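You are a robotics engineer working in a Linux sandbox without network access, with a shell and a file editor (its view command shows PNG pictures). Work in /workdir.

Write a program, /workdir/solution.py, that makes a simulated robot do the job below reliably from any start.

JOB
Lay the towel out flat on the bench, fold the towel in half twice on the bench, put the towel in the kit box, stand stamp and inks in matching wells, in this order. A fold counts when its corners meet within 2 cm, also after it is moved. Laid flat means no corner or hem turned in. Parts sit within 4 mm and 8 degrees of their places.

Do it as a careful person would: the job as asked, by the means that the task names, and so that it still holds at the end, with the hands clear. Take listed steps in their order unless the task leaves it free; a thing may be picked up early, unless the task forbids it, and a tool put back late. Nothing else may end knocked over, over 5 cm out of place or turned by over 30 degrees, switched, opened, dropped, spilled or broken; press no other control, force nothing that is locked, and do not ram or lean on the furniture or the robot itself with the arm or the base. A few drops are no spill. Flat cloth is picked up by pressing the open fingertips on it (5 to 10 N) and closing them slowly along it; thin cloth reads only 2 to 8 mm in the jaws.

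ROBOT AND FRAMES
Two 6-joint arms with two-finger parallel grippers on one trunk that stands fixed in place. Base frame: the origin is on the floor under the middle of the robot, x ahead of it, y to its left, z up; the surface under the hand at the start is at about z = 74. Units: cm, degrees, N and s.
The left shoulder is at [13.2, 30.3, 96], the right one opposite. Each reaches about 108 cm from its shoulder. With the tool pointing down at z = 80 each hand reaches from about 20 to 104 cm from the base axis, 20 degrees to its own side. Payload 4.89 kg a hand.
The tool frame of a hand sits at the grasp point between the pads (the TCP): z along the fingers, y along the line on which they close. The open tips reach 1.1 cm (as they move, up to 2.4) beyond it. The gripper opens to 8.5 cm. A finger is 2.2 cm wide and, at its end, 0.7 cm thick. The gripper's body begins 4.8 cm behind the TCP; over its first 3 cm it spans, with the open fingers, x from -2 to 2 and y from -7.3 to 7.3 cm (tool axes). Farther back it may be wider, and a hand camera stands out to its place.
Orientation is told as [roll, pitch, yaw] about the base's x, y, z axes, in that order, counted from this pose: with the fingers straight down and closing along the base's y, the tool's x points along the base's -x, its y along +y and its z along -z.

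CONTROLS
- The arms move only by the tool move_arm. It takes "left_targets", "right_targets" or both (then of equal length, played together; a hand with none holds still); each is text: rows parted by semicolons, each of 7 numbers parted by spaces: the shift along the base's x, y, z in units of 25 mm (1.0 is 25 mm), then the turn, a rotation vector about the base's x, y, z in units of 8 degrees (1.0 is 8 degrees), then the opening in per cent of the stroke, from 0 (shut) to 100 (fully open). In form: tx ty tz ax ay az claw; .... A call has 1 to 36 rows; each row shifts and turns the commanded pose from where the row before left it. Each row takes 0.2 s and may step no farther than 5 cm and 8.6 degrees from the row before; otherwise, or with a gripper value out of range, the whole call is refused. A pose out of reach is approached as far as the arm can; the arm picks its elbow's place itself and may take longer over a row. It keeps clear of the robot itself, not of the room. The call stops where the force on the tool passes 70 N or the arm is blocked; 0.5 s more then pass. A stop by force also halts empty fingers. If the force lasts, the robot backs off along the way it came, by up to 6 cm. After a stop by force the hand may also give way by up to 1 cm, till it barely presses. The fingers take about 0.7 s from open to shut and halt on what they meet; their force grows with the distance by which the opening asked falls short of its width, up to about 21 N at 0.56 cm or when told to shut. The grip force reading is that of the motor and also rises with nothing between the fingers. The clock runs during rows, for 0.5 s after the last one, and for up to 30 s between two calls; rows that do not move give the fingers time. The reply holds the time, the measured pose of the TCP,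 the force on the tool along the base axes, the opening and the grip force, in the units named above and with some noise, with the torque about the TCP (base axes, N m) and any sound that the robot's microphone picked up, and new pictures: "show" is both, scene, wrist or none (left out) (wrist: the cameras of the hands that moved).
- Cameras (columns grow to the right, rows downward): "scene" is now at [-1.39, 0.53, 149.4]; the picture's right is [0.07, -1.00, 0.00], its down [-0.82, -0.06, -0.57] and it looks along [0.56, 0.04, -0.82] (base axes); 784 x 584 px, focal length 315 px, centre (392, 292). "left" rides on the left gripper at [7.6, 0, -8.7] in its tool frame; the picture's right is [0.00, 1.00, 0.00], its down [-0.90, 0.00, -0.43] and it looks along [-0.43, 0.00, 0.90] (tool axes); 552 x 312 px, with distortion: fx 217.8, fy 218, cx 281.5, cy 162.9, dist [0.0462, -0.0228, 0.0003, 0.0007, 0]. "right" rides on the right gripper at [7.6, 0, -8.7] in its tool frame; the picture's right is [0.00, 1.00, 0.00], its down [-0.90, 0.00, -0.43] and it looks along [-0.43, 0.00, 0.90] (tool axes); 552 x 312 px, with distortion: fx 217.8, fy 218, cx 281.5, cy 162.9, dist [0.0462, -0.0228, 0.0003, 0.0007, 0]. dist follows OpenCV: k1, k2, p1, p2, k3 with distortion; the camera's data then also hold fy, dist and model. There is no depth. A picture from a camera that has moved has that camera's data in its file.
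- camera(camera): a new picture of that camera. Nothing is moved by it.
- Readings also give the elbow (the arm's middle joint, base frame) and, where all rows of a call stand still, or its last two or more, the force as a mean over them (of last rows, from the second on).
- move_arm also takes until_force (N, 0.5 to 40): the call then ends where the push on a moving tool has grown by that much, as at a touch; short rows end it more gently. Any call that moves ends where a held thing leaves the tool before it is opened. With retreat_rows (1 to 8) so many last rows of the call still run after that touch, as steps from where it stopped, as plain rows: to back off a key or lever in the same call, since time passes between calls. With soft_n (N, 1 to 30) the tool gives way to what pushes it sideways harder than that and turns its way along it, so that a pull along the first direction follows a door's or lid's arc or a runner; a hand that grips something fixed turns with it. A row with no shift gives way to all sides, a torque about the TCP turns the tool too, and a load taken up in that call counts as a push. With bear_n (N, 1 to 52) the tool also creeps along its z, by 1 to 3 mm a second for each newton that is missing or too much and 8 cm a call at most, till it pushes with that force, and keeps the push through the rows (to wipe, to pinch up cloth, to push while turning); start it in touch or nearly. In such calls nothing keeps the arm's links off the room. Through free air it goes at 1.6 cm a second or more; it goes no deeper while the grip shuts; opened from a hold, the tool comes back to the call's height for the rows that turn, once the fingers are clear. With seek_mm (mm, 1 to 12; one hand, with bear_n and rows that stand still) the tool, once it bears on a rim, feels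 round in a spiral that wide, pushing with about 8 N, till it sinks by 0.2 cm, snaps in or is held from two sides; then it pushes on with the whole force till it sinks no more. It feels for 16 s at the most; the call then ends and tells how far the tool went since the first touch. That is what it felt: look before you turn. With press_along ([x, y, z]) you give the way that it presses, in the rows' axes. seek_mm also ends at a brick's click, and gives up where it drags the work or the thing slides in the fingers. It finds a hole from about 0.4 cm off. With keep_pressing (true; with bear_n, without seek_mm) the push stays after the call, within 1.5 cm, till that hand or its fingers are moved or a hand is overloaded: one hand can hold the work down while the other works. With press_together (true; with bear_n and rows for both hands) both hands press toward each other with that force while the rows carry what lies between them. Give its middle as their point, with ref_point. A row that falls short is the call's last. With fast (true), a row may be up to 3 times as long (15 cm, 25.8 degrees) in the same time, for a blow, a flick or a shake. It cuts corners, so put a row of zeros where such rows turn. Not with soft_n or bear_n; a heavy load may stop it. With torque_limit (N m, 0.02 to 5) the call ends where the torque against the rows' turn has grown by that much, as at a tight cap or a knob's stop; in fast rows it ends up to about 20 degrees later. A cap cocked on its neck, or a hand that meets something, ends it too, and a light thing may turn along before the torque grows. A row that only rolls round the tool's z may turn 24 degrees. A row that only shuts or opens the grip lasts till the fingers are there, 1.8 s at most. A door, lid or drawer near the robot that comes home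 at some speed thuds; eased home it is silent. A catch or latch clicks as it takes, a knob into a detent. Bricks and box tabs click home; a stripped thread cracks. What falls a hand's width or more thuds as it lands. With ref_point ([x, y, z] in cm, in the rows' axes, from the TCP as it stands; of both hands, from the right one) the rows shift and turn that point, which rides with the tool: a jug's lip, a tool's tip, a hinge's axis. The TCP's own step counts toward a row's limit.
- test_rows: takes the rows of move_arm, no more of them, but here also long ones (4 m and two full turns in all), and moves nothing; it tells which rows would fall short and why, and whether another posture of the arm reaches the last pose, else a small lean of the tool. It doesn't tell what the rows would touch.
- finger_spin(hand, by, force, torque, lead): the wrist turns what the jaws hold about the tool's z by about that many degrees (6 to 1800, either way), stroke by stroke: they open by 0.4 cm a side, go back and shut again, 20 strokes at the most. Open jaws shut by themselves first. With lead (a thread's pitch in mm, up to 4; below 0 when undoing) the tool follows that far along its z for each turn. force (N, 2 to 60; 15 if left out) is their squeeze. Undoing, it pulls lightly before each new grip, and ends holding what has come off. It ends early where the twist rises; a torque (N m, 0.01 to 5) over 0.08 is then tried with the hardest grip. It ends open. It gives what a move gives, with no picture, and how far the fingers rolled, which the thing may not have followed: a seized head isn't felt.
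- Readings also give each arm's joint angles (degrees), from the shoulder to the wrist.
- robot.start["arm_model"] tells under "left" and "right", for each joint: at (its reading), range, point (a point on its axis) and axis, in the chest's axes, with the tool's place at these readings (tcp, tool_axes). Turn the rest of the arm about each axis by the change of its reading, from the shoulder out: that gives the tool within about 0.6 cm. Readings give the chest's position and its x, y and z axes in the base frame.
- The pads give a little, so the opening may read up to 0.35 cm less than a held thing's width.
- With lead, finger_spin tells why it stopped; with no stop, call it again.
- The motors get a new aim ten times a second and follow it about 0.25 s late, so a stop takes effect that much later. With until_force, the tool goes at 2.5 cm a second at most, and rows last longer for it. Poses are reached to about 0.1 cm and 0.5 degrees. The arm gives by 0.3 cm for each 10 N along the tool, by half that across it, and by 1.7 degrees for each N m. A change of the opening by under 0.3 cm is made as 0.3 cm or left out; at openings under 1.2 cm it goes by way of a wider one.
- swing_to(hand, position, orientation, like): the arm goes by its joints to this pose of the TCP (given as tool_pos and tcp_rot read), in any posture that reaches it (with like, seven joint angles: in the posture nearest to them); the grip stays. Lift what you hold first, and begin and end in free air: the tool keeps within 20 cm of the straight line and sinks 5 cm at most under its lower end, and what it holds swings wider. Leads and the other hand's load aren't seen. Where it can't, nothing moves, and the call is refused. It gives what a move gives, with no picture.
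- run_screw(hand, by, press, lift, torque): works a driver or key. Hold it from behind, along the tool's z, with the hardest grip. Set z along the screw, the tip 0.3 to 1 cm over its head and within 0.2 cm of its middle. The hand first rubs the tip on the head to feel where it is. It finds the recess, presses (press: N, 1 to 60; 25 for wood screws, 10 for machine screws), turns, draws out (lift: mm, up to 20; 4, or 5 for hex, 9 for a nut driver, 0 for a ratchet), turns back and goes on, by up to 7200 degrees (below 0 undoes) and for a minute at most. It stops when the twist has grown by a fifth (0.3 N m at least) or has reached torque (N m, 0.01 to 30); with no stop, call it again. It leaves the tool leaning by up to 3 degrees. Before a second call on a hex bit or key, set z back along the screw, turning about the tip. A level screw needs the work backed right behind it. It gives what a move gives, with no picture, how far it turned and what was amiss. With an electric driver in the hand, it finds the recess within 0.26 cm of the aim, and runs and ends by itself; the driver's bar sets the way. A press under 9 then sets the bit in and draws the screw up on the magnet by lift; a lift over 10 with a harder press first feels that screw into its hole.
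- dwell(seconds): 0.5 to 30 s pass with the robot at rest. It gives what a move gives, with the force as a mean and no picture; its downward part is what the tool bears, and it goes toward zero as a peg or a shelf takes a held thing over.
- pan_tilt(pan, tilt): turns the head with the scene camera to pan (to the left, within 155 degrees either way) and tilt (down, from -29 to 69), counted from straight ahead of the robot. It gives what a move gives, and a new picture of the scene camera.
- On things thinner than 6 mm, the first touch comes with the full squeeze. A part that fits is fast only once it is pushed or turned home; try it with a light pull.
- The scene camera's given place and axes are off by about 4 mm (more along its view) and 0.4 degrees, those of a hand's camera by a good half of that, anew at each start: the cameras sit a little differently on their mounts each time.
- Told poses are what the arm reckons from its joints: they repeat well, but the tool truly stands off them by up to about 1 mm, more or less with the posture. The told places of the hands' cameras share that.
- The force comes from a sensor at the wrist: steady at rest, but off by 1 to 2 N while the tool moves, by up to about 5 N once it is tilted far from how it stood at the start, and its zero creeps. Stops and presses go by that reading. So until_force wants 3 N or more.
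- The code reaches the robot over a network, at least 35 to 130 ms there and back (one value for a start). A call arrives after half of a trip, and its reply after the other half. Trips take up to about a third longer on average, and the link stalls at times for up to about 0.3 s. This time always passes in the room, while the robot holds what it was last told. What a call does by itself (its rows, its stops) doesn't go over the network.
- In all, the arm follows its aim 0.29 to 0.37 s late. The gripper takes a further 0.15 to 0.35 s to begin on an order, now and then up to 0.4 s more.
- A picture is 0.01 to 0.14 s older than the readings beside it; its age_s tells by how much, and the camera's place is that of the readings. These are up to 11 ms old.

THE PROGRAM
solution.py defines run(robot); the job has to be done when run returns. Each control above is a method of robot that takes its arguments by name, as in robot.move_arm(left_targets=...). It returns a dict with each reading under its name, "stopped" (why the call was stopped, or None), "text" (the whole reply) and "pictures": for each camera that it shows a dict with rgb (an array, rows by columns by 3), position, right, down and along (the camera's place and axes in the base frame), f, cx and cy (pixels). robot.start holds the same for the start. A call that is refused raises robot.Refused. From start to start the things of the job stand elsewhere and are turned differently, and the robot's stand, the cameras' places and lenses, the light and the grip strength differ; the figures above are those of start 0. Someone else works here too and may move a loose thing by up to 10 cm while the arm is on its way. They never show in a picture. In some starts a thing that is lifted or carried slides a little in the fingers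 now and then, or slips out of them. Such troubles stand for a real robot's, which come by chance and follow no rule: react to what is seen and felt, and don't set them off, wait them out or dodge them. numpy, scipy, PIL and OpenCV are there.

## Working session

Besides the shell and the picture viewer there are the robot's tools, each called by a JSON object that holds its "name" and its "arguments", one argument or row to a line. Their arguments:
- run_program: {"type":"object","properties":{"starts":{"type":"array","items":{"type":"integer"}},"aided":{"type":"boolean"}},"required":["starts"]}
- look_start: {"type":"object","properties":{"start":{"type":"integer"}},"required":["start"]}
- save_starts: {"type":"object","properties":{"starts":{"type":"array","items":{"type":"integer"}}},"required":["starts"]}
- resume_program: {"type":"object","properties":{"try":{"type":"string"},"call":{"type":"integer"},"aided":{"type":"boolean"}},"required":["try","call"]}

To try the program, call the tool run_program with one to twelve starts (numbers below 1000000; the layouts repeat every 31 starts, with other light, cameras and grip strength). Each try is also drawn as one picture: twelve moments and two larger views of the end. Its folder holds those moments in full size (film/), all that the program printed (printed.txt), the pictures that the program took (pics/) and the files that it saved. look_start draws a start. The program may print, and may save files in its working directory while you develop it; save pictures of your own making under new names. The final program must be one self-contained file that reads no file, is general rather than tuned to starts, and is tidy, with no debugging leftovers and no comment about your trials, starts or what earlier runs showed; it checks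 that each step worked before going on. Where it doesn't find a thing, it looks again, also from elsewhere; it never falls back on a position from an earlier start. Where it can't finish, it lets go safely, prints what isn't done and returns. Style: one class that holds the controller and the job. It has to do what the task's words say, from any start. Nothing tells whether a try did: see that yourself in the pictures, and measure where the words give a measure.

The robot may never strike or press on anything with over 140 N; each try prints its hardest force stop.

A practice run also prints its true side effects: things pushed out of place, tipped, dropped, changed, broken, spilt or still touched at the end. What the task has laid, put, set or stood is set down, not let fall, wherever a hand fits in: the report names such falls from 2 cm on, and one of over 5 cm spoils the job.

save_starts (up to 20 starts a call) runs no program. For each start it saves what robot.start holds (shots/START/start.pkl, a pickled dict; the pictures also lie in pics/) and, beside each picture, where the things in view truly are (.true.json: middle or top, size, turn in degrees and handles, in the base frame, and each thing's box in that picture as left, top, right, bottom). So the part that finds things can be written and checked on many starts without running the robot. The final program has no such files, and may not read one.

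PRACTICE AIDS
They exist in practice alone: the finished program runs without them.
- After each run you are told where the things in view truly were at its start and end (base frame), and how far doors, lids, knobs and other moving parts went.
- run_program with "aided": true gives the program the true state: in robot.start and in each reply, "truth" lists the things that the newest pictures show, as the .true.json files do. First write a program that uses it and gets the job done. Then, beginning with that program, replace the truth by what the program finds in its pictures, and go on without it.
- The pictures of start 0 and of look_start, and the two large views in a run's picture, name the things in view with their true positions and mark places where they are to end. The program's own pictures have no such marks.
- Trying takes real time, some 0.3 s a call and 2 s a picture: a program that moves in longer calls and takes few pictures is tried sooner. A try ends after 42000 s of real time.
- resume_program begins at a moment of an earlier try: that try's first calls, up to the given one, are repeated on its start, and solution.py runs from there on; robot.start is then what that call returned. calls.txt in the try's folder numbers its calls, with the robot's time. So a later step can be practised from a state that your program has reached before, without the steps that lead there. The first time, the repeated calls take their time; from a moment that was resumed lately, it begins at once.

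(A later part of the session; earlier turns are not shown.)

```bash
cd /workdir && cat src/50_towel_hold.py
```

```text
    # ------------------------------------------------------------------ handling cloth

    def plan_grips(self, tips, bite=BITES[0], held=None):
        """The best way to pinch a tip with each of these hands, beside those `held`; or None."""
        options = {hand: list(self.grips_on(hand, tip, bite)) for hand, tip in tips.items()}
        options.update({hand: [grip] for hand, grip in (held or {}).items()})
        return self.cheapest(options, bite + 0.8)

    def grips_on(self, hand, tip, bite):
        """The ways to pinch a tip that leave the wrist free to turn it as far as planned.

        One finger stands on the cloth and the other sweeps the tip toward it.
        """
        now = self.pose(hand)[3]
        for swing in (0, 15, -15, 30, -30, 42, -42):
            out, turn = self.toward(self.heading(tip.out) + swing), tip.turn - swing
            across = self.leftward(out)
            middle = tip.point - 1.2 * (tip.out @ across) * across - (bite - 0.8) / 2 * out
            for pose in self.stances(hand, middle, out, 2.0, bite + 0.8):
                twist = abs(self.posture(hand, pose).twist + turn)
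                if twist < WRIST_RANGE:
                    cost = (abs(swing) / 30 + (np.hypot(*pose[4:6]) / 30) ** 2 + twist / 600
                            + abs(pose[3] - now) / 900)
                    yield SimpleNamespace(pose=pose, out=out, bite=bite, cost=cost, tip=tip,
                                          anchor=middle - (bite + 0.8) / 2 * out,
                                          last_yaw=pose[3] + turn)

    def stances(self, hand, middle, out, roll, opening):
        """The poses that set both fingertips on the bench round a point, one further `out`."""
        across = self.leftward(out)
        across *= np.sign(across @ (middle - self.arms[hand].base[:2]))
        for yaw in self.heading(out) + np.array([-90, 90]):
            lean = 0
            while lean < MAX_LEAN:
                heel = min(lean / 12, 1.0) * across
                pose = self.at(middle + heel, BENCH_Z, yaw, lean * across - roll * out)
                easy = self.comfortable(hand, self.shifted(pose, z=BENCH_Z + 2))
                if easy and self.headroom(pose, opening) > 0.5:
                    yield self.unwound(hand, pose)
                lean += 10 if easy or not lean else 2

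    def close_up(self, grips):
        """For each hand, a closer look at the tip that it is about to pinch."""
        poses = {hand: self.viewpoint(hand, grip.tip.point - grip.tip.out, 22, [grip.pose[3]])
                 for hand, grip in grips.items()}
        self.travel(poses, over=BENCH_Z + 8, opening=STROKE)
        return {hand: self.same_tip(self.silhouette([self.picture(hand)], grip.tip.point, 13, 0.07),
                                    grip.tip) for hand, grip in grips.items()}

    def same_tip(self, shape, tip):
        """The tip of a closer view that answers to one seen before."""
        tips = [other for other in (self.tips_of(shape) if shape else [])
                if self.gap(other.point, tip.point) < 3.5 and other.out @ tip.out > 0.5]
        if not tips:
            raise RuntimeError("the towel is not where it was")
        same = min(tips, key=lambda other: other.blunt + self.gap(other.point, tip.point) / 3)
        same.turn = tip.turn + self.wrap(self.heading(tip.out) - self.heading(same.out))
        return same

    def pinch(self, grips, thickness=0.0):
        """Press the open fingertips on the cloth and shut them, the inner one staying in place."""
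        self.touch_down({hand: grip.pose for hand, grip in grips.items()},
                        {hand: grip.bite + 0.8 for hand, grip in grips.items()})
        self.stroke({hand: grip.out for hand, grip in grips.items()}, 0.0, 8,
                    (3, 10 if thickness else 7, 3), thickness)
        self.lift(grips, 1.5, step=1.0)

    def touch_down(self, poses, openings):
        """Bring the hands over these poses and lower each until its fingertips rest there."""
        self.opening.update(openings)
        self.travel({hand: self.shifted(pose, z=BENCH_Z + 2.8) for hand, pose in poses.items()},
                    over=BENCH_Z + 9)
        for hand, pose in poses.items():
            self.move({hand: [self.shifted(pose, z=BENCH_Z - 1.2)]}, step=0.4, ease=1, until_force=3.5)

    def stroke(self, ways, opening, force, timing, thickness=0.0):
        """Bear on the cloth and move the jaws, one finger staying put and one going its way.

        `timing` counts the rows before, during and after the jaws' motion.
        """
        before, during, after = timing
        rows = {}
        for hand, way in ways.items():
            widths = np.linspace(self.opening[hand], opening, during + 1)
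            widths = np.pad(widths, (before, after), "edge")
            shifts = widths / 2 - 0.005 * (-1) ** np.arange(len(widths))
            sinking = self.shortening(np.maximum(widths, widths[0]))
            changes = np.column_stack([np.outer(shifts, way), -sinking, 0 * widths,
                                       -np.outer(self.roll_over(thickness, widths), way)])
            rows[hand] = self.rows_along(hand, self.pose(hand) + changes - changes[0])
            rows[hand][:, 6] = 100 * widths[1:] / STROKE
            self.opening[hand] = opening
        self.send(rows, bear_n=force)

    @staticmethod
    def roll_over(step, opening):
        """The roll that sets the outer fingertip lower than the inner one by this step."""
        return np.minimum(np.degrees(step / (opening + 0.7)), 16.0)

    @staticmethod
    def shortening(opening):
        """How far the fingertips draw back as the jaws open."""
        return 1.3 * (np.maximum(opening, 0) / STROKE) ** 2.5

    def lift(self, hands, by, **options):
        return self.move({hand: [self.pose(hand) + [0, 0, by, 0, 0, 0]] for hand in hands}, **options)

    def stance(self, hand, middle, out, opening, roll=0.0):
        """The most upright stance, turned much as the hand is now; or None."""
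        return min(self.stances(hand, middle, out, roll, opening), default=None,
                   key=lambda pose: np.hypot(*pose[4:6]) + abs(pose[3] - self.pose(hand)[3]) / 30)

    def iron(self, corners, strokes, inset=1.7):
        """Pin the cloth with one finger, and sweep it out to the corner with the other."""
        for name in strokes:
            poses, ways = {}, {}
            for hand, corner in corners.items():
                way = getattr(corner, name)
                middle = corner.point - inset * corner.out + (inset - 3.7) * way
                pose = self.stance(hand, middle, way, 7.4)
                if pose is not None:
                    poses[hand] = pose - [*3.0 * way, 0, 0, *self.roll_over(-HOVER, 1.2) * way]
                    ways[hand] = way
            if poses:
                self.touch_down(poses, dict.fromkeys(poses, 1.2))
                self.stroke(ways, 7.2, 5, (1, 8, 6), -HOVER)
                self.lift(poses, 9)

    def slide(self, shape, by):
        """Draw the whole towel over the bench, pressing on it near its leading edge."""
        way = self.unit(by)
        edge = max(shape.outline, key=lambda point: self.unit(point - shape.centre) @ way) - 4 * way
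        for hand in sorted(HANDS, key=lambda hand: self.gap(edge, self.arms[hand].base)):
            out = self.leftward(self.unit(edge - self.arms[hand].base[:2]))
            pose = self.stance(hand, edge, out, 2.0)
            if pose is not None and self.headroom(self.shifted(pose, by), 2.0) > 0.5:
                self.touch_down({hand: pose}, {hand: 2.0})
                self.move({hand: [self.shifted(self.pose(hand), by)]}, step=0.8, bear_n=5)
                return self.lift([hand], 9)
        raise RuntimeError("the towel can't be drawn to its place")

    def holding(self):
        return [hand for hand in HANDS if self.opening[hand] == 0 and self.width(hand) > 0.06]

    def carry(self, paths, **options):
        """A move with cloth in the hands, which must still be there afterwards."""
        self.go(paths, **options)
        if set(paths) - set(self.holding()):
            raise RuntimeError("the towel slipped from a hand")

    def laying_pose(self, hand, point, z, yaw, out):
        """A pose for setting an edge down with the fingers sloping along the cloth."""
        other = OTHER[hand]
        beside = self.parked(other)
        if other in self.holding():
            beside = self.shifted(self.risen(other, z), point - self.pose(hand)[:2], z)
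        for slope in (35, 28, 20, 10, 0):
            pose = self.leaned(hand, self.at(point, z, yaw, -slope * out))
            if (not self.posture(hand, pose).cramped
                    and self.room_between({hand: pose, other: beside}) > ARM_GAP
                    and min(self.headroom(self.shifted(pose, by), 1.6) for by in (0, 2 * out)) > 0.7):
                break
        return pose

    def release(self, outs, draw=3.5):
        """Open the hands and draw them out from under the cloth."""
        self.set_jaws(outs, 1.6)
        poses = {hand: self.pose(hand) for hand in outs}
        self.move({hand: [self.shifted(pose, (draw - 1) * outs[hand], pose[2] + 0.5),
                          self.shifted(pose, draw * outs[hand], pose[2] + 3),
                          self.at(pose[:2] + draw * outs[hand], BENCH_Z + 8, pose[3])]
                   for hand, pose in poses.items()}, step=2.5)
        self.shake_off(outs)

    def shake_off(self, hands):
        """Open wide before rising, so that no cloth stays draped on a finger."""
        self.set_jaws(hands, STROKE)
        self.lift(hands, 5)

    def put_down(self):
        """Lower whatever cloth is held onto a free part of the bench and take the hands away."""
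        hands = self.holding()
        if len(hands) == 2 and self.pose("right")[2] > BENCH_Z + 20:
            self.set_jaws([hands.pop()], STROKE)
        paths = {hand: [self.shifted(self.pose(hand), z=BENCH_Z + 3)] for hand in hands}
        if len(hands) == 1 and self.pose(hands[0])[2] > BENCH_Z + 20:
            pose, points = self.pose(hands[0]), self.bench.grid.points[..., :2]
            cost = np.linalg.norm(points - pose[:2], axis=2)
            cost += 9 * np.maximum(14 - np.minimum(self.bench.clear, self.bench.inside), 0)
            for hand in {"left", *hands}:
                cost += 9 * np.maximum(np.linalg.norm(points - self.arms[hand].base[:2], axis=2) - 90, 0)
            above = self.at(points.reshape(-1, 2)[cost.argmin()], BENCH_Z + 50, pose[3])
            paths = {hands[0]: [above, self.shifted(above, z=BENCH_Z + 4)]}
            self.make_way(hands[0], paths[hands[0]])
        if hands:
            self.move(paths, step=3.0, ease=6)
        self.set_jaws(HANDS, 3.0)
        self.move({hand: [self.risen(hand, BENCH_Z + 8)] for hand in HANDS})
        self.shake_off(HANDS)

    # ------------------------------------------------------------------ laying the towel flat

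    def lay_flat(self):
        """Work on the towel until its outline is the whole rectangle, and give that outline."""
        steps = []
        for _ in range(30):
            shape = self.find_towel()
            sides, corners = self.misfit(shape, TOWEL_SHORT, TOWEL_LONG)
            astray = self.site.centre - shape.centre
            try:
                if (sides < 9 and np.linalg.norm(astray) > 1.5 and "slide" not in steps[-1:]
                        and not self.in_reach(shape)):
                    steps.append("slide")
                    self.slide(shape, astray)
                elif max(sides, corners) < (0.9 + 0.2 * steps[-2:].count("iron")) and self.in_reach(shape):
                    return shape
                elif sides < 2.5 and corners < 4.5 and steps[-2:] != ["iron", "iron"]:
                    strokes = ("aside", "ahead") if "iron" in steps[-1:] else ("out",)
                    steps.append("iron")
                    for pair in self.corners_of(shape).values():
                        self.iron({hand: tip for hand, tip in pair.items()
                                   if tip.missing > 0.55 or sides > 0.9}, strokes)
                else:
                    grips = self.best_pair(shape) if "trail" in (["trail"] + steps)[-9:] else None
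                    steps.append("spread" if grips else "trail")
                    self.spread(grips) if grips else self.draw_out(shape)
                    self.towel_near = self.site.centre
            except RuntimeError:
                self.put_down()
        raise RuntimeError("the towel would not lie flat")

    def in_reach(self, shape):
        """Whether an open towel lies clear on the bench, with its far corners ready to be pinched."""
        return (self.clearance(shape.outline).min() > 0.3 and self.on_bench(shape.outline).min() > 2
                and self.plan_pair(self.corners_of(shape)["far"]) is not None)

    def draw_out(self, shape):
        """Take the likeliest corner in the left hand and trail the towel out from it."""
        grips = [grip for tip in self.tips_of(shape) for grip in self.grips_on("left", tip, BITES[0])]
        if not grips:
            return self.slide(shape, self.site.centre - shape.centre)
        self.take({"left": min(grips, key=lambda grip: grip.tip.angle / 30 + 0.3 * grip.cost
                               - self.gap(grip.tip.point, shape.centre) / 8 + 2 * self.misses_at(grip.tip))})
        self.trail()

    def misses_at(self, tip):
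        return sum(self.gap(tip.point, point) < 3 for point in self.misses)

    def take(self, grips, bites=BITES, firm=0.155):
        """Look closely and pinch, again where a hand gets no firm hold.  Gives the grips made."""
        held = {}
        for bite in bites:
            self.misses += [grip.tip.point for hand, grip in grips.items() if hand not in held]
            tips = self.close_up({hand: grip for hand, grip in grips.items() if hand not in held})
            grips = self.plan_grips(tips, bite, held)
            if grips is None:
                break
            self.pinch({hand: grips[hand] for hand in tips})
            held = {hand: grip for hand, grip in grips.items()
                    if self.width(hand) > (firm if bite == bites[0] else 0.115)}
            if len(held) == len(grips):
                self.misses = []
                return grips
            self.release({hand: grip.out for hand, grip in grips.items() if hand not in held})
        raise RuntimeError("a corner could not be pinched")

    def trail(self):
        """Let the towel hang from the left hand, then lay it down in a line across the site."""
        def merit(line):
            spans = np.linalg.norm(line - self.arms["left"].base[:2], axis=1)
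            return min(2, self.clearance(line[2:-1]).min() - 14, self.clearance(line).min() - 6,
                       self.on_bench(line[:-2]).min() - 13, self.on_bench(line[-1]) - 6,
                       98 - spans[0], 92 - spans[-1]) + 0.25 * self.gap(line[0], line[-1])

        tail, *_, head = max((self.on_site(ahead, left) + np.outer(np.linspace(0, length, 9), self.toward(self.site.angle + turn))
                              for turn in (90, 80, 100, 70, 110, 60, 50) for ahead in (-9, -4, 1, 6)
                              for left in (-23, -18) for length in (57, 52, 46)), key=merit)
        start = self.pose("left")
        yaw = start[3] + np.clip(self.wrap(self.heading(head - tail) + 90 - start[3], 180), -60, 60)
        yaw = np.clip(yaw, -130, 110)
        high = BENCH_Z + TOWEL_DIAGONAL + 8
        rise = [self.shifted(start, z=high), self.at(tail, high, yaw), self.at(tail, high - 8, yaw)]
        self.make_way("left", rise)
        self.carry({"left": rise}, step=4.0, ease=6)
        self.carry({"left": [self.at(head, BENCH_Z + 1.5, yaw)]}, step=3.0, ease=5)
        self.release({"left": self.unit(head - tail)})

    def plan_pair(self, tips):
        """Grips on two tips, with the turn that each makes in laying the cloth out; or None."""
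        across = self.unit(tips["left"].point - tips["right"].point)
        turn = self.wrap(self.heading(self.site.left) - self.heading(across))
        flipped = (tips["left"].out + tips["right"].out) @ self.leftward(across) < 0
        lasts = {hand: self.heading(across) - 90 + SIDE[hand] * (-45 if flipped else 135) for hand in HANDS}
        return self.plan_grips({hand: self.turning(tip, lasts[hand], turn) for hand, tip in tips.items()})

    def turning(self, tip, heading, further=0.0):
        """A tip that is to be turned to point this way, and then further, while it is held."""
        return SimpleNamespace(**{**vars(tip), "turn": further + self.wrap(heading - self.heading(tip.out))})

    def doubt(self, shape, first, second):
        """How unlikely two tips are to be the ends of a long hem or, less useful, of a diagonal."""
        span, share = self.gap(first.point, second.point), shape.area / (TOWEL_LONG * TOWEL_SHORT)
        beside = (shape.outline - first.point) @ self.leftward(self.unit(second.point - first.point))
        as_hem = (max(TOWEL_LONG - 4 - span, 3 * (span - TOWEL_LONG - 0.5), 0) / 4
                  + max(min(beside.max(), -beside.min()) - 3, 0) / (16 if share > 0.5 else 6)
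                  + 1.6 * (0.7 - self.runs_with_weave(shape, first.point, second.point))
                  + 2 * (share < 0.33))
        as_diagonal = 1.7 + 2 * (share > 0.5) + max(TOWEL_DIAGONAL - 7 - span, 0) / 4
        return min(as_hem, as_diagonal) + sum(0.8 * tip.blunt + 0.2 * self.misses_at(tip)
                                              for tip in (first, second))

    def best_pair(self, shape):
        """Grips on the two most promising tips; on an open towel, rather on the far ones."""
        options = []
        for ends in combinations(self.tips_of(shape), 2):
            if self.gap(ends[0].point, ends[1].point) > TOWEL_SHORT + 3:
                nearness = (shape.centre - (ends[0].point + ends[1].point) / 2) @ self.site.ahead
                options.append((self.doubt(shape, *ends) + (shape.area > 1200) * nearness / 20, ends))
        best, least = None, 4.5
        for doubt, ends in sorted(options, key=lambda option: option[0]):
            for left, right in permutations(ends):
                if doubt > least or self.unit(left.point - right.point) @ self.site.left < -0.2:
                    continue
                grips = self.plan_pair({"left": left, "right": right})
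                if grips:
                    cost = doubt + 0.1 * sum(grip.cost for grip in grips.values())
                    if cost < least:
                        best, least = grips, cost
        return best

    def tauten(self, most, shares):
        """Draw the hands apart until the cloth pulls.  Gives the span at which it is just taut."""
        across = (self.pose("left") - self.pose("right"))[:2]
        extra = most * self.unit(across) - across
        self.move({hand: [self.shifted(self.pose(hand), SIDE[hand] * share * extra)]
                   for hand, share in shares.items()},
                  step=0.5 * max(shares.values()), ease=1, until_force=3)
        return self.gap(*map(self.pose, HANDS)) - 1.2

    def spread(self, grips):
        """Hang the towel from two corners, pull it taut, and lay it on the site toward the robot."""
        grips = self.take(grips)
        starts = {hand: self.pose(hand) for hand in HANDS}
        span = self.gap(*starts.values()) - 1.5
        yaws = {hand: grip.last_yaw for hand, grip in grips.items()}

        def abreast(ahead, z, span, aside=0.0):
            return {hand: self.at(self.on_site(ahead, aside + SIDE[hand] * span / 2), BENCH_Z + z,
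                                  yaws[hand] + 45 * SIDE[hand]) for hand in HANDS}

        hung = abreast(0, TOWEL_SHORT + 4, span, min(span - TOWEL_LONG + 4, 0) / 2)
        self.carry({hand: [self.shifted(0.8 * starts[hand] + 0.2 * hung[hand], z=BENCH_Z + 20), hung[hand]]
                    for hand in HANDS}, step=3.5, ease=6)
        span = self.tauten(TOWEL_DIAGONAL, {"left": 1.0, "right": 0.0})
        if self.holding() == ["left"] or (span < TOWEL_SHORT and len(self.holding()) == 2):
            self.set_jaws(["right"], STROKE)
            return self.trail()
        drop = TOWEL_SHORT - 1.5 if span < TOWEL_LONG else TOWEL_LONG * TOWEL_SHORT / TOWEL_DIAGONAL
        near = TOWEL_SHORT / 2 - drop
        self.carry({hand: [pose] for hand, pose in abreast(near + drop + 3, drop + 3, span).items()},
                   step=3.0, ease=6)
        outs = {hand: self.unit(SIDE[hand] * self.site.left - self.site.ahead) for hand in HANDS}
        paths = {}
        for hand in HANDS:
            places = [self.on_site(near, SIDE[hand] * half) for half in np.arange(span / 2, 12, -0.5)]
            place = next((p for p in places if min(self.clearance(p), self.on_bench(p)) > 3.5), places[-1])
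            last = self.laying_pose(hand, place, BENCH_Z + 1.0, yaws[hand], outs[hand])
            halfway = self.shifted((self.pose(hand) + last) / 2, -1.5 * self.site.ahead)
            paths[hand] = [halfway, self.shifted(last, 2.5 * self.site.ahead, BENCH_Z + 2.5), last]
        self.carry(paths, step=2.5, ease=3)
        self.release(outs)
```

```bash
cd /workdir && cat src/60_fold.py
```

```text
    # ------------------------------------------------------------------ folding

    def inspect(self, long, short, tolerance):
        """The outline of the folded towel, which has to be a clean rectangle of this size."""
        shape = self.find_towel(20 + 0.68 * long)
        if min(max(self.misfit(shape, *size)) for size in permutations((long, short))) > tolerance:
            raise RuntimeError("the towel's corners don't meet")
        return shape

    def mirrored(self, shape, point, order):
        """Where a point of the towel comes to lie when its corners swap places in this order."""
        corners = np.float32(self.box_round(shape).corners)
        image = cv2.getPerspectiveTransform(corners, corners[order]) @ [*point, 1.0]
        return image[:2] / image[2]

    def fold_lengthwise(self, shape):
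        """Bring the far hem over onto the near one, taut so that it can't roll under."""
        corners = self.corners_of(shape)
        grips, goals = self.take(self.plan_pair(corners["far"]), FOLDING_BITES, 0.115), corners["near"]
        starts = {hand: self.pose(hand) for hand in HANDS}
        self.carry({hand: [self.shifted(start, 3 * goals[hand].ahead, BENCH_Z + 5.5)]
                    for hand, start in starts.items()}, step=2.0)
        span = self.tauten(TOWEL_LONG + 0.5, dict.fromkeys(HANDS, 0.5))
        left, right = (self.mirrored(shape, grips[hand].anchor, [1, 0, 3, 2]) for hand in HANDS)
        paths = {}
        for hand, goal in goals.items():
            place = (left + right) / 2 + SIDE[hand] * span / 2 * self.unit(left - right)
            start = self.shifted(starts[hand], (span - self.gap(*starts.values())) / 2 * goal.aside)
            last = self.laying_pose(hand, place, BENCH_Z + 1.2, grips[hand].last_yaw, goal.out)
            paths[hand] = [self.shifted((1 - part) * start + part * last, z=BENCH_Z + height)
                           for part, height in FOLDING_ARC]
        self.carry(paths, step=2.0)
        self.release({hand: goal.out for hand, goal in goals.items()})
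        self.towel_near = shape.centre + TOWEL_SHORT / 4 * goals["left"].ahead
        self.iron(goals, ("out", "aside"))

    def edge_grip(self, hand, point, out, bite, thickness):
        """A grip on an edge of the folded towel; or None."""
        pose = self.stance(hand, point - (bite - 0.8) / 2 * out, out, bite + 0.8,
                           self.roll_over(thickness, bite + 0.8))
        if pose is None:
            return None
        return SimpleNamespace(hand=hand, pose=pose, out=out, bite=bite, thickness=thickness,
                               anchor=point - bite * out)

    def take_edge(self, grip, least):
        """Pinch an edge.  If the jaws hold less than this, smooth it out again and give False."""
        self.pinch({grip.hand: grip}, grip.thickness)
        if self.width(grip.hand) > least:
            return True
        self.lift([grip.hand], -2.0, step=0.4, ease=1, until_force=3.5)
        self.stroke({grip.hand: grip.out}, grip.bite + 0.8, 4, (0, 8, 5), grip.thickness)
        self.lift([grip.hand], 9)
        return False

    def crosswise_plans(self, shape, bite):
        """The ways for one hand to take either end of the strip over to the other end."""
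        corners = self.corners_of(shape)
        ends = {end: (corners["near"][end].point + corners["far"][end].point) / 2 for end in HANDS}
        for hand, end in product(HANDS, HANDS):
            out, stack = self.unit(ends[end] - ends[OTHER[end]]), corners["near"][OTHER[end]]
            grip = self.edge_grip(hand, ends[end], out, bite, 2 * LAYER)
            if grip is None:
                continue
            goal = self.mirrored(shape, grip.anchor, [3, 2, 1, 0]) + 0.6 * stack.ahead
            last = self.laying_pose(hand, goal, BENCH_Z + 1.8, grip.pose[3], -out)
            path = [self.at((grip.anchor + goal) / 2, BENCH_Z + PAD_LONG - bite + 1.4, last[3]),
                    self.at(goal + 3.1 * out, BENCH_Z + 6.5, last[3], last[4:6] / 2), last]
            if self.gap(last, goal) < 0.1 and all(self.workable(hand, pose, 1.6)
                                                  for pose in (grip.pose, last)):
                cost = (np.hypot(*grip.pose[4:6]) + np.linalg.norm(last[4:6] - 35 * out)
                        + 8 * out @ self.unit(shape.centre - self.box.bay))
                yield SimpleNamespace(grip=grip, path=path, stack=stack, cost=cost)

    def fold_crosswise(self, tolerance):
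        """Fold the strip end over end.  Gives the heading of the new crease from the middle."""
        for bite in (4.5, 5.2, 4.1):
            shape = self.inspect(TOWEL_LONG, PAD_SHORT, tolerance)
            plan = min(self.crosswise_plans(shape, bite), key=lambda plan: plan.cost, default=None)
            if plan and self.take_edge(plan.grip, 0.5):
                hand, out = plan.grip.hand, plan.grip.out
                self.make_way(hand, plan.path)
                self.carry({hand: plan.path[:1]}, step=2.0, ease=3)
                self.carry({hand: plan.path[1:]}, step=1.5, ease=3)
                self.release({hand: -out})
                self.towel_near = shape.centre - PAD_LONG / 2 * out
                self.iron({hand: plan.stack}, ("aside",), 2.8)
                return self.heading(out)
        raise RuntimeError("the end of the folded towel could not be pinched")

    # ------------------------------------------------------------------ into the box

    def box_towel(self, heading, tolerance):
        """Slide the towel behind the box, then draw it by its crease over the wall into the bay.

        It never hangs free, so its layers stay as they are.
        """
        bites = [2.0, 2.4, 2.8]
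        for _ in range(8):
            self.find_box()
            placing = self.placing(self.inspect(PAD_LONG, PAD_SHORT, tolerance), heading)
            ready, heading = self.ready_placing(placing[2]), placing[2]
            plan = self.plan_entry(placing, bites[0])
            if plan is None or self.gap(placing, ready) > 2.5 or abs(heading - ready[2]) > 7:
                heading = self.shove(self.route(placing, ready))
            elif self.take_edge(plan.grip, 0.2):
                return self.draw_in(plan, tolerance)
            else:
                bites = np.roll(bites, -1)
        raise RuntimeError("the towel could not be brought to the box")

    def placing(self, shape, heading):
        """Middle (x, y) and heading of the folded towel, which heads roughly this way."""
        corners = self.box_round(shape).corners
        sides = np.roll(corners, -1, axis=0) - corners
        turns = [self.wrap(self.heading(way) - heading) for way in sides - np.roll(sides, 2, axis=0)]
        return np.append(corners.mean(axis=0), heading + min(turns, key=abs))

    def ready_placing(self, heading):
        """Where the towel has to lie, crease toward the box, for a hand to draw it in."""
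        away = self.box.along * np.sign(self.box.along @ self.box.bay)
        heading += self.wrap(self.heading(-away) - heading)
        for gap, aside in product((7.5, 8.5, 6.5), (0, -2, 2, -4, 4)):
            middle = self.box.bay + (BOX_HALF + gap + PAD_LONG / 2) * away + aside * self.box.across
            if all(self.plan_entry(np.append(middle + error * away, heading), 2.0)
                   for error in (0.5, -0.5)):
                return np.append(middle, heading)
        raise RuntimeError("no hand reaches behind the box")

    def plan_entry(self, placing, bite):
        """A grip on the crease, and the pose in which it is laid in the bay; or None."""
        out = self.toward(placing[2])
        inward = self.box.along * np.sign(self.box.along @ out)
        goal = self.box.bay + (PAD_LONG / 2 - bite + 0.2) * inward
        grips = [self.edge_grip(hand, placing[:2] + PAD_LONG / 2 * out, out, bite, layers * LAYER)
                 for hand, layers in product(HANDS, (4, 6))]
        plans = []
        for grip, slope in product(filter(None, grips), (25, 15, 5, -5)):
            yaw = grip.pose[3] + self.wrap(self.heading(inward) - placing[2])
            last = self.at(goal, TRAY_Z + 1.5, yaw, -slope * inward)
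            if self.workable(grip.hand, last, 1.6):
                plans.append(SimpleNamespace(grip=grip, last=last, inward=inward,
                                             cost=3 * np.hypot(*grip.pose[4:6]) - slope))
        return min(plans, key=lambda plan: plan.cost, default=None)

    def route(self, start, goal):
        """Placings that lead the folded towel to a goal, round whatever stands in between."""
        def cost(route):
            ahead = self.toward(route[:, 2]).T
            rim = route[:, None, :2] + RIM * [PAD_LONG, PAD_SHORT] @ np.stack(
                [ahead, self.leftward(ahead.T).T], axis=1)
            margin = np.minimum(self.clearance(rim), self.on_bench(rim)).min(axis=1)
            span = np.min([np.linalg.norm(route[:, :2] + 7 * ahead - arm.base[:2], axis=1)
                           for arm in self.arms.values()], axis=0)
            return (5 * np.maximum(3 - margin, 0).sum() + max(span.max(), 90)
                    + 0.2 * np.linalg.norm(np.diff(rim, axis=0), axis=2).mean(axis=1).sum())

        vias = [(start + goal) / 2 + [x, y, share * (goal[2] - start[2])] for x, y, share
                in product(range(-6, 31, 3), range(-24, 25, 6), (0, -0.5, -0.25, 0.25, 0.5))]
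        return min((np.vstack([np.linspace(start, via, 7), np.linspace(via, goal, 7)[1:]])
                    for via in vias), key=cost)

    def plan_shove(self, route):
        """The hand, and its poses, that follow most of a route without shifting on the towel."""
        best = SimpleNamespace(merit=-np.inf)
        for lean, forward, turn, hand in product((0, 15, -15, 27, -27, 38, -38), (0, 4, 7.5),
                                                 range(0, 360, 30), HANDS):
            strain = abs(lean) / 14 + forward / 10
            if (len(route) - strain > best.merit
                    and forward + 4.4 * abs(np.sin(np.radians(turn))) < 10):
                poses = (self.at(placing[:2] + forward * self.toward(placing[2]), BENCH_Z + 1.5,
                                 placing[2] + turn, lean * self.toward(placing[2] + turn))
                         for placing in route)
                poses = list(takewhile(lambda pose: self.workable(hand, pose, 8.0), poses))
                twists = [self.posture(hand, pose).twist for pose in poses]
                if (len(poses) > 1 and len(poses) - strain > best.merit
                        and abs(np.diff(twists)).max() < 90):
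                    best = SimpleNamespace(merit=len(poses) - strain, hand=hand, poses=poses)
        if best.merit == -np.inf:
            raise RuntimeError("no hand can slide the towel")
        return best.hand, best.poses

    def shove(self, route):
        """Press two spread fingertips on the towel and slide it.  Gives its new heading."""
        hand, poses = self.plan_shove(route)
        self.make_way(hand, poses)
        self.touch_down({hand: poses[0]}, {hand: 8.0})
        z = self.pose(hand)[2]
        self.move({hand: [self.shifted(pose, z=z) for pose in poses[1:]]}, step=1.5, bear_n=5)
        self.lift([hand], 9)
        reached = min(range(len(poses)), key=lambda i: np.linalg.norm(
            np.append(poses[i][:2] - self.pose(hand)[:2], self.wrap(poses[i][3] - self.pose(hand)[3]) / 5)))
        self.towel_near = route[reached, :2]
        return route[reached, 2]

    def draw_in(self, plan, tolerance):
        """Draw the pinched towel over the wall, lay it in the bay, and see that it lies there."""
        hand, start = plan.grip.hand, self.pose(plan.grip.hand)
        path = [self.at(start[:2] + plan.inward, BENCH_Z + 7, start[3], -25 * plan.inward),
                self.shifted(plan.last, -3 * plan.inward, BENCH_Z + 6), plan.last]
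        self.make_way(hand, path)
        self.carry({hand: path}, step=1.2, ease=3)
        self.release({hand: plan.inward}, draw=1.4)
        self.towel_near = self.box.bay
        self.find_box()
        shape = self.inspect(PAD_LONG, PAD_SHORT, tolerance + 1.5)
        axes = np.column_stack([self.box.along, self.box.across])
        if (abs((shape.outline - self.box.bay) @ axes) > BAY_HALVES + 0.5).any():
            raise RuntimeError("the towel hangs over the wall of the box")
```

```bash
cd /workdir && cat dev/x.py && cat dev/harness.py && cat dev/gs.py && ls runs | tail -12
```

```text
def after(name,tag,look=False):
    f=getattr(Dev,name)
    def wrapper(self,*a,**k):
        r=f(self,*a,**k)
        if self.phase:
            if look: self.call('camera',camera='scene')
            gaps(self,self.phase+'.'+tag)
            if name=='find_towel': b=self.box_round(r); log('>> BOX',self.n,b.sides,b.missing,round(b.stray,1))
            if name=='pinch': log('>> w',*[(h[0],self.width(h),g.bite,round(np.hypot(*g.pose[4:6]))) for h,g in a[0].items()])
        return r
    setattr(Dev,name,wrapper)
Dev.phase=''
after('release','rel',True); after('find_towel','see'); after('pinch','pin',True)
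def _iron(self,corners,strokes,*a):
    for s in strokes:
        KitJob.iron(self,corners,(s,),*a)
        if self.phase: self.call('camera',camera='scene'); gaps(self,self.phase+'.'+s)
    log('>> iron done',self.n)
Dev.iron=_iron
@guarded
def run(j):
    j.survey(); log('>> @site',j.site.centre,j.site.angle)
    for k in range(3):
        j.phase=''; shape=j.lay_flat(); log('>> FLAT',j.n,round(j.state['time']))
        try:
            j.phase='f1'; j.fold_lengthwise(shape)
            j.phase='f2'; h=j.fold_crosswise(3)
            j.phase='bx'; j.box_towel(h,3); log('>> BOXED',j.n,round(j.state['time']))
        except RuntimeError as e:
            log('>> ERR',j.n,str(e)[:100]); j.phase=''; j.put_down()
        if j.state['time']>950: break

import builtins, pickle, time, sys, traceback
np.set_printoptions(precision=1, suppress=True, linewidth=200)
def log(*a):
    with open('log.txt','a') as f: builtins.print(*a,file=f)
def r1(v): return np.round(np.asarray(v,float),1).tolist()
class Dev(KitJob):
    def __init__(self, robot):
        super().__init__(robot); self.n=0; self.truth={}; self.t0=time.time(); self.note(robot.start,'start')
    def note(self,r,control):
        for t in r.get('truth') or []: self.truth[t['name']+('_top' if 'top' in t else '')]=t
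        with open('states.pkl','ab') as f: pickle.dump((self.n,control,{k:v for k,v in self.state.items() if k not in('pictures','truth')},dict(self.truth),dict(self.mount_error)),f)
    def call(self, control, **kw):
        names=[f.name for f in traceback.extract_stack()[:-1] if f.name not in('call','send','move','go','run','<module>','<dictcomp>','<listcomp>','picture','wrapper') and hasattr(self,f.name)]
        try: r=super().call(control,**kw)
        except self.robot.Refused as e:
            log('REFUSED',control,'/'.join(names),str(e)[:200]); raise
        self.n+=1; self.note(r,control); s=self.state
        hands=[h for h in HANDS if h+'_targets' in kw]
        log(f"{self.n} t{s['time']:.0f} r{time.time()-self.t0:.0f}",'/'.join(names[-3:]),kw.get('camera',''),*[f"{h[0]}{r1(self.pose(h))} F{r1(s[h+'_force'])} w{s[h+'_grip_width']}".replace(', ',',') for h in hands],(r.get('stopped') or '')[:90] if hands else '')
        if 'seek_mm' in kw: log('   ',[l for l in r['text'].split('\n') if 'touch' in l or 'felt' in l or 'drag' in l])
        if getattr(self,'watch',None) and hands: t=self.truth[self.watch]; log('      ',t['centre'],t['yaw'],t['tilt'],self.truth['kit box']['centre'],self.truth['kit box']['yaw'],np.round(self.pose('right'),2).tolist(),s['right_torque'])
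        return r
    def tw(self,tag=''):
        t=self.truth.get('towel')
        if t: log('   TOWEL',tag,str(t['own_corners']).replace(', ',','),t['lies_open'],t['top_z'])
    def keep(self,name,obj):
        pickle.dump(obj,open(name+'.pkl','wb'))
def guarded(f):
    def run(robot):
        j=Dev(robot)
        try: f(j)
        except Exception: log(traceback.format_exc()); print('EXC',traceback.format_exc()[-120:])
    return run
def traced(name):
    f=getattr(KitJob,name)
    def wrapper(self,*a,**k):
        self.keep('ctx%03d'%self.n,{x:v for x,v in vars(self).items() if x in('bench','box','parts','site','towel_near','mount_error','done')}) if name in('find_towel',) else None
        try: r=f(self,*a,**k)
        except RuntimeError as e: log('>>',name,'FAILED at',self.n,str(e)[:90]); raise
        if name=='find_towel':
            b=self.box_round(r); t=self.truth.get('towel',{})
            log('>> SEEN',self.n,'area',round(r.area/16.27),'true',t.get('lies_open'),*([b.sides,b.missing,round(b.stray,1)] if b else []),'Z',*([np.array(t['own_corners'])[:,2]-74.1,np.linalg.norm(np.diff(np.array(t['own_corners']+t['own_corners'][:1])[:,:2],axis=0),axis=1)] if t else []))
            self.draw(r,f'v{self.n:03d}')
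        elif name=='pinch':
            K=np.array(self.truth['towel']['own_corners']) if 'towel' in self.truth else np.zeros((1,3)); out=[]
            for h,g in a[0].items():
                d=K-self.pose(h)[:3]; i=np.linalg.norm(d,axis=1).argmin()
                out+=[h[0],'w',self.width(h),'c%d'%i,np.array([d[i,:2]@g.out,d[i,:2]@self.leftward(g.out),d[i,2]]),'lean',round(np.hypot(*g.pose[4:6])),'sw',round(self.wrap(self.heading(g.out)-self.heading(getattr(g,'tip',g).out)))]
            log('>> pinch',self.n,*out)
        elif name in('release','put_down'): self.tw()
        if name in('trail','spread','put_down','slide','iron'): log('>>',name,'done',self.n)
        return r
    setattr(Dev,name,wrapper)
for name in('find_towel','pinch','release','spread','draw_out','trail','put_down','slide','iron'): traced(name)
def _sil(self,pictures,*a):
    self.last=pictures; return KitJob.silhouette(self,pictures,*a)
def _draw(self,shape,name):
    g=self.grid_around(shape.centre,36,0.2,74.25); W=0; I=0
    for p in self.last:
        rgb,v=self.sample(p,g.points); ray=g.points-p.position; w=(v*(ray[...,2]**2/(ray**2).sum(2))**16)[...,None]; W=W+w; I=I+w*rgb
    im=np.clip(I/(W+1e-30),0,255).astype(np.uint8)[::-1,::-1,::-1].copy()
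    px=lambda p:tuple(int(round(v)) for v in (len(im)-1-(np.asarray(p)[:2]-g.origin)/g.cell)[::-1])
    for p,c in zip(shape.outline[::4],shape.cut[::4]): cv2.circle(im,px(p),0,(0,0,255) if c else (0,255,0))
    for t in self.tips_of(shape):
        if t.angle<140: cv2.putText(im,str(round(t.angle)),px(t.point+3*t.out+[-1,2]),0,.35,(0,0,160))
    for i,c in enumerate(self.truth.get('towel',{}).get('own_corners',[])): cv2.circle(im,px(c),3,(255,0,255))
    cv2.putText(im,name,(3,12),0,.45,(0,0,0)); cv2.imwrite(name+'.png',im)
Dev.silhouette=_sil; Dev.draw=_draw
def resumed(f):
    """for resume_program: finds the earlier try by its start state and restores the job's memory"""
    def run(robot):
        import zlib,base64
        saved=pickle.loads(zlib.decompress(base64.b64decode(SAVED)))
        key=min(saved,key=lambda k:abs(saved[k][0]['time']-robot.start['time'])*0.05+np.linalg.norm(np.subtract(saved[k][0]['left_tool_pos'],robot.start['left_tool_pos']))+np.linalg.norm(np.subtract(saved[k][0]['right_tool_pos'],robot.start['right_tool_pos'])))
        st,ctx=saved[key]
        robot.start.setdefault('arm_model',st['arm_model'])
        for k,v in st.items(): robot.start.setdefault(k,v)
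        j=Dev(robot); vars(j).update(ctx); j.key=key; log('>> resumed',key)
        j.bench.grid=j.grid(ROOM,0.5,BENCH_Z); j.bench.inside=np.minimum(np.float32(j.bench.inside),j.bench.grid.points[...,0]-20); j.bench.clear=np.float32(j.bench.clear)
        for h in HANDS:
            if j.width(h)<1: j.opening[h]=0.0
        try: f(j)
        except Exception: log(traceback.format_exc()); print('EXC',traceback.format_exc()[-120:])
    return run
def gaps(j,tag):
    if 'towel' not in j.truth: return
    K=np.array(j.truth['towel']['own_corners']); d=lambda a,b:round(float(np.linalg.norm(K[a]-K[b])),1)
    A=np.array([[*j.site.ahead,0],[*j.site.left,0],[0,0,1]]); low=K[:,2].argmin()
    log('>> GAP',tag,j.n,'03/12',d(0,3),d(1,2),*(['01/23',d(0,1),d(2,3),'02/13',d(0,2),d(1,3),str(r1((K-[*K[low,:2],74.1])@A.T)).replace(' ','')] if d(0,1)<25 else [r1(A@(K[0]-K[3])),r1(A@(K[1]-K[2]))]),'top',round(j.truth['towel']['top_z']-74,1))
# compact summary of towel runs: gs.py RUNPREFIX
import sys,glob,re; sys.path.insert(0,'dev'); from t5 import *
for run in sorted(glob.glob('runs/'+sys.argv[1]+'*'),key=lambda r:int(r.split('start')[1])):
    R={r[0]:r for r in recs(run)}; o=[]
    for l in open(run+'/log.txt'):
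        w=l.split()
        if l.startswith('>> GAP') and not w[2].endswith('pin'):
            K=np.array(R[int(w[3])][3]['towel']['own_corners']); D=np.linalg.norm(K[:,None]-K,axis=2)
            o.append(f'{w[2]}@{w[3]} '+(f'{D.max():.1f}' if D.max()<25 else f'{D[0,3]:.1f}/{D[1,2]:.1f}'))
        elif l.startswith('>> w'): o.append('w'+','.join(re.findall(r"', ([\d.]+),",l)))
        elif re.match('>> (FLAT|BOXED|ERR|PART|DONE)',l): o.append(('\n  ' if 'FLAT' in l else '')+' '.join(w[1:])[:60])
        elif re.match(r'\w*Error',l): o.append(l.strip()[:80])
    print(run[5:],' '.join(o))
030_start2
030_start22
030_start5
030_start8
031_start1
031_start11
031_start16
031_start17
031_start2
031_start22
031_start5
031_start8
```

```bash
cd /workdir && cat src/40_towel_see.py
```

```text
    # ------------------------------------------------------------------ seeing the towel

    def cloth_layers(self, picture):
        """The picture repainted in three layers: what is not wood, what surely is, and the stripes."""
        rgb = cv2.GaussianBlur(picture.rgb, (0, 0), 0.9)
        warmth = self.warmth(rgb)
        calm = cv2.GaussianBlur(warmth, (0, 0), 1.0)
        wood = ndimage.binary_erosion(calm > WOOD_WARMTH - 0.11)
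        seeds = np.int32(wood + 2 * ndimage.binary_erosion(calm < WOOD_WARMTH - 0.28))
        relief = np.dstack([100 + 350 * warmth, 120 * np.log(rgb[..., 2] + 30) - 430, 0 * warmth])
        labels = cv2.watershed(np.uint8(np.clip(relief, 0, 255)), seeds)[1:-1, 1:-1]
        cloth = np.pad((labels == 2) + 0.5 * (labels < 0), 1, mode="edge")
        layers = np.float32(np.dstack([cloth, wood, np.log(picture.rgb[..., 0] + 10)]))
        return SimpleNamespace(**{**vars(picture), "rgb": layers})

    def silhouette(self, pictures, near, half, cell):
        """The towel's outline from above, and where it runs out of sight; None if it isn't seen."""
        grid = self.grid_around(near, half, cell, BENCH_Z + 0.25)
        inside = self.on_bench(grid.points)
        cloth, weights, weave = 0.0, 0.0, 0.0
        for picture in pictures:
            layers, valid = self.sample(self.cloth_layers(picture), grid.points)
            top = np.uint8(inside > 3.5)
            wood = cv2.findNonZero(np.uint8(valid & (layers[..., 1] > 0.5) & (inside > -4)))
            if wood is not None:
                cv2.fillConvexPoly(top, cv2.convexHull(wood), 1)
            ray = grid.points - picture.position
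            weight = valid * ray[..., 2] ** 4 / (ray ** 2).sum(axis=2) ** 4
            cloth += weight * layers[..., 0] * top
            weights += weight
            weave += weight * self.weave_of(layers, cell)
        mask = ndimage.binary_fill_holes(self.largest(self.tidied(cloth > 0.5 * weights, 1, 1)))
        area = mask.sum() * cell ** 2
        if area < 0.7 * half:
            return None
        contour = max(cv2.findContours(np.uint8(mask), cv2.RETR_EXTERNAL, cv2.CHAIN_APPROX_NONE)[0],
                      key=len)[:, 0, ::-1]
        outline = self.evened(grid.origin + cell * contour)
        unseen = np.pad(weights[1:-1, 1:-1] == 0, 1, constant_values=True)
        unseen = np.float32(ndimage.binary_dilation(unseen, iterations=4))
        return SimpleNamespace(outline=outline, cut=self.read(grid, unseen, outline) > 0, area=area,
                               centre=grid.points[mask][:, :2].mean(axis=0), grid=grid,
                               weave=ndimage.gaussian_filter(weave, 1.5 / cell))

    def weave_of(self, layers, cell):
        """Which way the stripes run, as complex numbers whose phase is four times their angle."""
        slope = np.dstack(np.gradient(cv2.GaussianBlur(layers[..., 2], (0, 0), 0.2 / cell))) @ [1, 1j]
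        within = cv2.erode(np.uint8(layers[..., 0] > 0.5), self.disc(round(0.9 / cell)))
        return within * abs(slope) * np.exp(4j * np.angle(slope))

    def runs_with_weave(self, shape, start, end):
        """Near 1 if the stripes beside a line follow it all the way, as by an uncovered hem."""
        line, aside = np.linspace(start, end, 24)[3:-3], self.leftward(self.unit(end - start))
        weave = self.read(shape.grid, shape.weave, [line + 2.5 * aside, line - 2.5 * aside])
        agreement = weave * np.exp(-4j * np.radians(self.heading(end - start)))
        return float((agreement.real / (abs(weave) + 0.03 * abs(weave).max() + 1e-30)).mean(axis=1).max())

    @staticmethod
    def evened(contour):
        """A closed contour, smoothed, running anticlockwise in even steps."""
        if cv2.contourArea(np.float32(contour), oriented=True) < 0:
            contour = contour[::-1]
        contour = ndimage.gaussian_filter1d(contour, 1.0, axis=0, mode="wrap")
        contour = np.vstack([contour, contour[0]])
        way = np.concatenate([[0], np.cumsum(np.linalg.norm(np.diff(contour, axis=0), axis=1))])
        steps = np.arange(0, way[-1], OUTLINE_STEP)
        return np.column_stack([np.interp(steps, way, column) for column in contour.T])

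    def tips_of(self, shape):
        """The points of an outline, each with its outward way and how like a corner it is."""
        def arms(length):
            count = round(length / OUTLINE_STEP)
            return (self.unit(np.roll(shape.outline, sign * count, axis=0) - shape.outline)
                    for sign in (1, -1))

        def angles(length):
            back, on = arms(length)
            return np.degrees(np.arctan2(*back.T[::-1]) - np.arctan2(*on.T[::-1])) % 360

        angle = (angles(1.4) + angles(3.0)) / 2
        out = self.unit(np.subtract(*arms(3.0)) @ [[0, 1], [-1, 0]])
        span = round(5 / OUTLINE_STEP)
        peaks = ((angle == ndimage.minimum_filter1d(angle, span, mode="wrap")) & (angle < 160)
                 & ~ndimage.maximum_filter1d(shape.cut, span, mode="wrap"))
        return [SimpleNamespace(point=shape.outline[i], out=out[i], angle=angle[i], turn=0.0,
                                blunt=np.clip((0.6 * angle[i] + 0.4 * wide - 100) / 25, 0, 3))
                for i, wide in zip(np.flatnonzero(peaks), angles(8.0)[peaks])]

    def look_at(self, target, distance, yaws=(-90, 0, 90)):
        """A picture of a place on the bench, by the left hand unless that is far from it."""
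        spans = {hand: self.gap(target, self.arms[hand].base) for hand in HANDS}
        hand = "left" if 30 < spans["left"] < max(85, spans["right"] + 8) else "right"
        self.travel({hand: self.viewpoint(hand, target, distance, yaws)}, opening=STROKE)
        return self.picture(hand)

    def find_towel(self, distance=52):
        """The whole outline of the towel, from as many pictures as that takes."""
        near = self.towel_near
        for attempt in range(2):
            pictures, target = [], near + [0.0, (distance - 36) / 2]
            for _ in range(4):
                pictures.append(self.look_at(target, distance))
                shape = self.silhouette(pictures, near, 55, 0.15)
                if shape is None or shape.cut.sum() < 4:
                    break
                hidden = shape.outline[shape.cut]
                worst = max(hidden, key=lambda p: min(self.gap(p, one.position) for one in pictures))
                target = 0.7 * worst + 0.3 * shape.centre
            if shape is not None:
                self.towel_near = shape.centre
                return shape
            near = self.map_room().towel
        raise RuntimeError("the towel was not found")

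    def box_round(self, shape):
        """The rectangle along an outline's sides, anticlockwise from far left, and its flaws."""
        outline = shape.outline
        rough = self.evened_corners(cv2.boxPoints(cv2.minAreaRect(np.float32(outline))))
        sides = []
        for start, end in zip(rough, np.roll(rough, -1, axis=0)):
            along = self.unit(end - start)
            way, depth = ((outline - start) @ np.column_stack([along, self.leftward(along)])).T
            own = outline[(way > 3) & (way < self.gap(start, end) - 3) & (depth < depth.max() / 2)]
            if len(own) < 10:
                return None
            sides.append(cv2.fitLine(np.float32(own), cv2.DIST_HUBER, 0.2, 0.01, 0.01).reshape(2, 2))
        corners = np.array([self.crossing(sides[i - 1], sides[i]) for i in range(4)])
        far_left = (corners - shape.centre) @ (self.site.ahead + 0.6 * self.site.left)
        corners = np.roll(corners, -far_left.argmax(), axis=0)
        strays = [cv2.pointPolygonTest(np.float32(corners), tuple(point), True) for point in outline]
        return SimpleNamespace(
            corners=corners, sides=np.linalg.norm(np.roll(corners, -1, axis=0) - corners, axis=1),
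            missing=np.array([np.linalg.norm(outline - corner, axis=1).min() for corner in corners]),
            stray=np.abs(strays).max())

    @staticmethod
    def evened_corners(corners):
        return corners if cv2.contourArea(corners, oriented=True) > 0 else corners[::-1]

    @staticmethod
    def crossing(first, second):
        """Where two lines, each a direction and a point, meet."""
        way = np.linalg.lstsq(np.column_stack([first[0], -second[0]]), second[1] - first[1],
                              rcond=None)[0]
        return np.array(first[1] + way[0] * first[0], float)

    def corners_of(self, shape):
        """The corners of the rectangle round an outline, as tips by side and by hand."""
        box, corners = self.box_round(shape), {"near": {}, "far": {}}
        if box is None:
            raise RuntimeError("the towel has lost its shape")
        for rank, (side, hand) in enumerate((("far", "left"), ("near", "left"),
                                             ("near", "right"), ("far", "right"))):
            before, point, after = box.corners[(rank + np.arange(-1, 2)) % 4]
            aside, ahead = self.unit(point - np.roll([before, after], rank, axis=0))
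            corners[side][hand] = SimpleNamespace(point=point, aside=aside, ahead=ahead,
                                                  out=self.unit(aside + ahead),
                                                  missing=box.missing[rank])
        return corners

    def misfit(self, shape, deep, wide):
        """How far an outline is from a rectangle of this size on the site: in sides, in corners."""
        box = self.box_round(shape)
        if box is None:
            return np.inf, np.inf
        return abs(box.sides - [deep, wide, deep, wide]).max(), max(box.stray, box.missing.max())
```

```bash
cd /workdir && python3 dev/gs.py 031 | cut -c1-1500
```

```text
031_start1 
  FLAT 138 308 w0.19,0.19 f1.rel@157 1.4/2.4 f1.out@163 0.9/1.5 f1.aside@169 0.9/1.5 f2.see@174 0.9/1.5 w0.72 f2.rel@186 2.4 f2.aside@191 2.6 bx.see@197 2.6 bx.see@207 2.8 w0.3 bx.rel@219 4.9 bx.see@224 4.9 BOXED 224 529 RuntimeError: the towel would not lie flat
031_start2 
  FLAT 77 169 w0.28,0.12 ERR 89 stopped in row 6 (right hand): the held thing left th 
  FLAT 232 544 w0.2,0.16 f1.rel@249 3.6/1.4 f1.out@255 3.0/1.1 f1.aside@261 3.0/1.1 f2.see@265 3.0/1.1 w0.24 f2.see@279 3.8/1.1 w0.28 f2.see@291 3.2/1.1 w0.36 ERR 300 the end of the folded towel could not be pinched 
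  FLAT 403 950 w0.24,0.2 f1.rel@420 1.9/2.8 f1.out@426 1.1/1.3 f1.aside@432 1.2/1.4 f2.see@436 1.2/1.4 w0.4 f2.see@448 1.1/1.3 w0.36 f2.see@460 1.1/1.4 w0.76 f2.rel@473 5.8 f2.aside@478 5.8 bx.see@485 5.8 bx.see@493 6.0 w0.24 bx.rel@507 6.0 bx.see@512 6.0 BOXED 512 1212
031_start5 
  FLAT 82 187 w0.15,0.2 f1.rel@99 1.2/3.0 f1.out@105 1.2/2.2 f1.aside@111 1.3/8.4 f2.see@116 1.5/2.6 ERR 116 the towel's corners don't meet RuntimeError: the towel would not lie flat
031_start8 
  FLAT 119 269 w0.17,0.17 f1.rel@136 2.3/1.6 f1.out@142 1.2/1.3 f1.aside@148 1.3/1.3 f2.see@153 1.3/1.3 w0.61 f2.rel@165 2.8 f2.aside@170 2.7 bx.see@176 2.7 bx.see@185 2.7 w0.2 bx.see@199 2.9 w0.2 bx.see@213 3.0 w0.24 bx.rel@226 4.2 bx.see@231 4.2 ERR 231 the towel hangs over the wall of the box RuntimeError: the towel would not lie flat
031_start11 
  FLAT 276 652 w0.27,0.19 f1.rel@293 2.2/2.0 f1.out@299 0.9/1.0 f1.aside@305 0.9/1.0 f2.see@310 0.9/1.0 w0.49 f2.see@322 0.7/1.0 w0.34 f2.see@334 0.8/1.0 ERR 334 the towel's corners don't meet 
  FLAT 427 994 w0.19,0.19 f1.rel@444 2.6/1.7 f1.out@450 1.8/0.8 f1.aside@456 0.6/0.6 f2.see@463 0.6/0.6 w0.72 f2.rel@477 11.9 f2.aside@482 11.9 bx.see@488 11.9 ERR 488 the towel's corners don't meet
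031_start16 
  FLAT 296 669 w0.16,0.26 f1.rel@313 2.3/1.5 f1.out@319 2.5/1.3 f1.aside@325 2.5/1.3 f2.see@329 2.5/1.3 w0.38 f2.see@339 3.3/1.3 w0.38 f2.see@349 3.1/1.3 w0.35 ERR 358 the end of the folded towel could not be pinched 
  FLAT 392 884 w0.16,0.19 f1.rel@409 6.1/6.6 f1.out@415 6.1/6.8 f1.aside@421 5.9/6.9 f2.see@425 5.9/6.9 w0.29 f2.see@436 5.9/7.5 w0.29 f2.see@446 6.0/7.5 w0.38 ERR 454 the end of the folded towel could not be pinched
031_start17 RuntimeError: the towel would not lie flat
031_start22 
  FLAT 134 311 w0.28,0.2 f1.rel@151 2.1/1.1 f1.out@156 0.6/1.1 f1.aside@162 0.3/0.4 f2.see@166 0.3/0.4 w0.39 f2.see@178 0.3/0.5 w0.36 f2.see@190 0.3/0.3 ERR 190 the towel's corners don't meet 
  FLAT 395 927 w0.17,0.25 f1.rel@412 1.3/1.8 f1.out@418 1.3/1.0 f1.aside@424 1.2/0.9 f2.see@428 1.2/0.9 w0.28 f2.see@440 1.4/0.9 w0.28 f2.see@452 1.2/0.9 w0.28 ERR 461 the end of the folded towel could not be pinched
```

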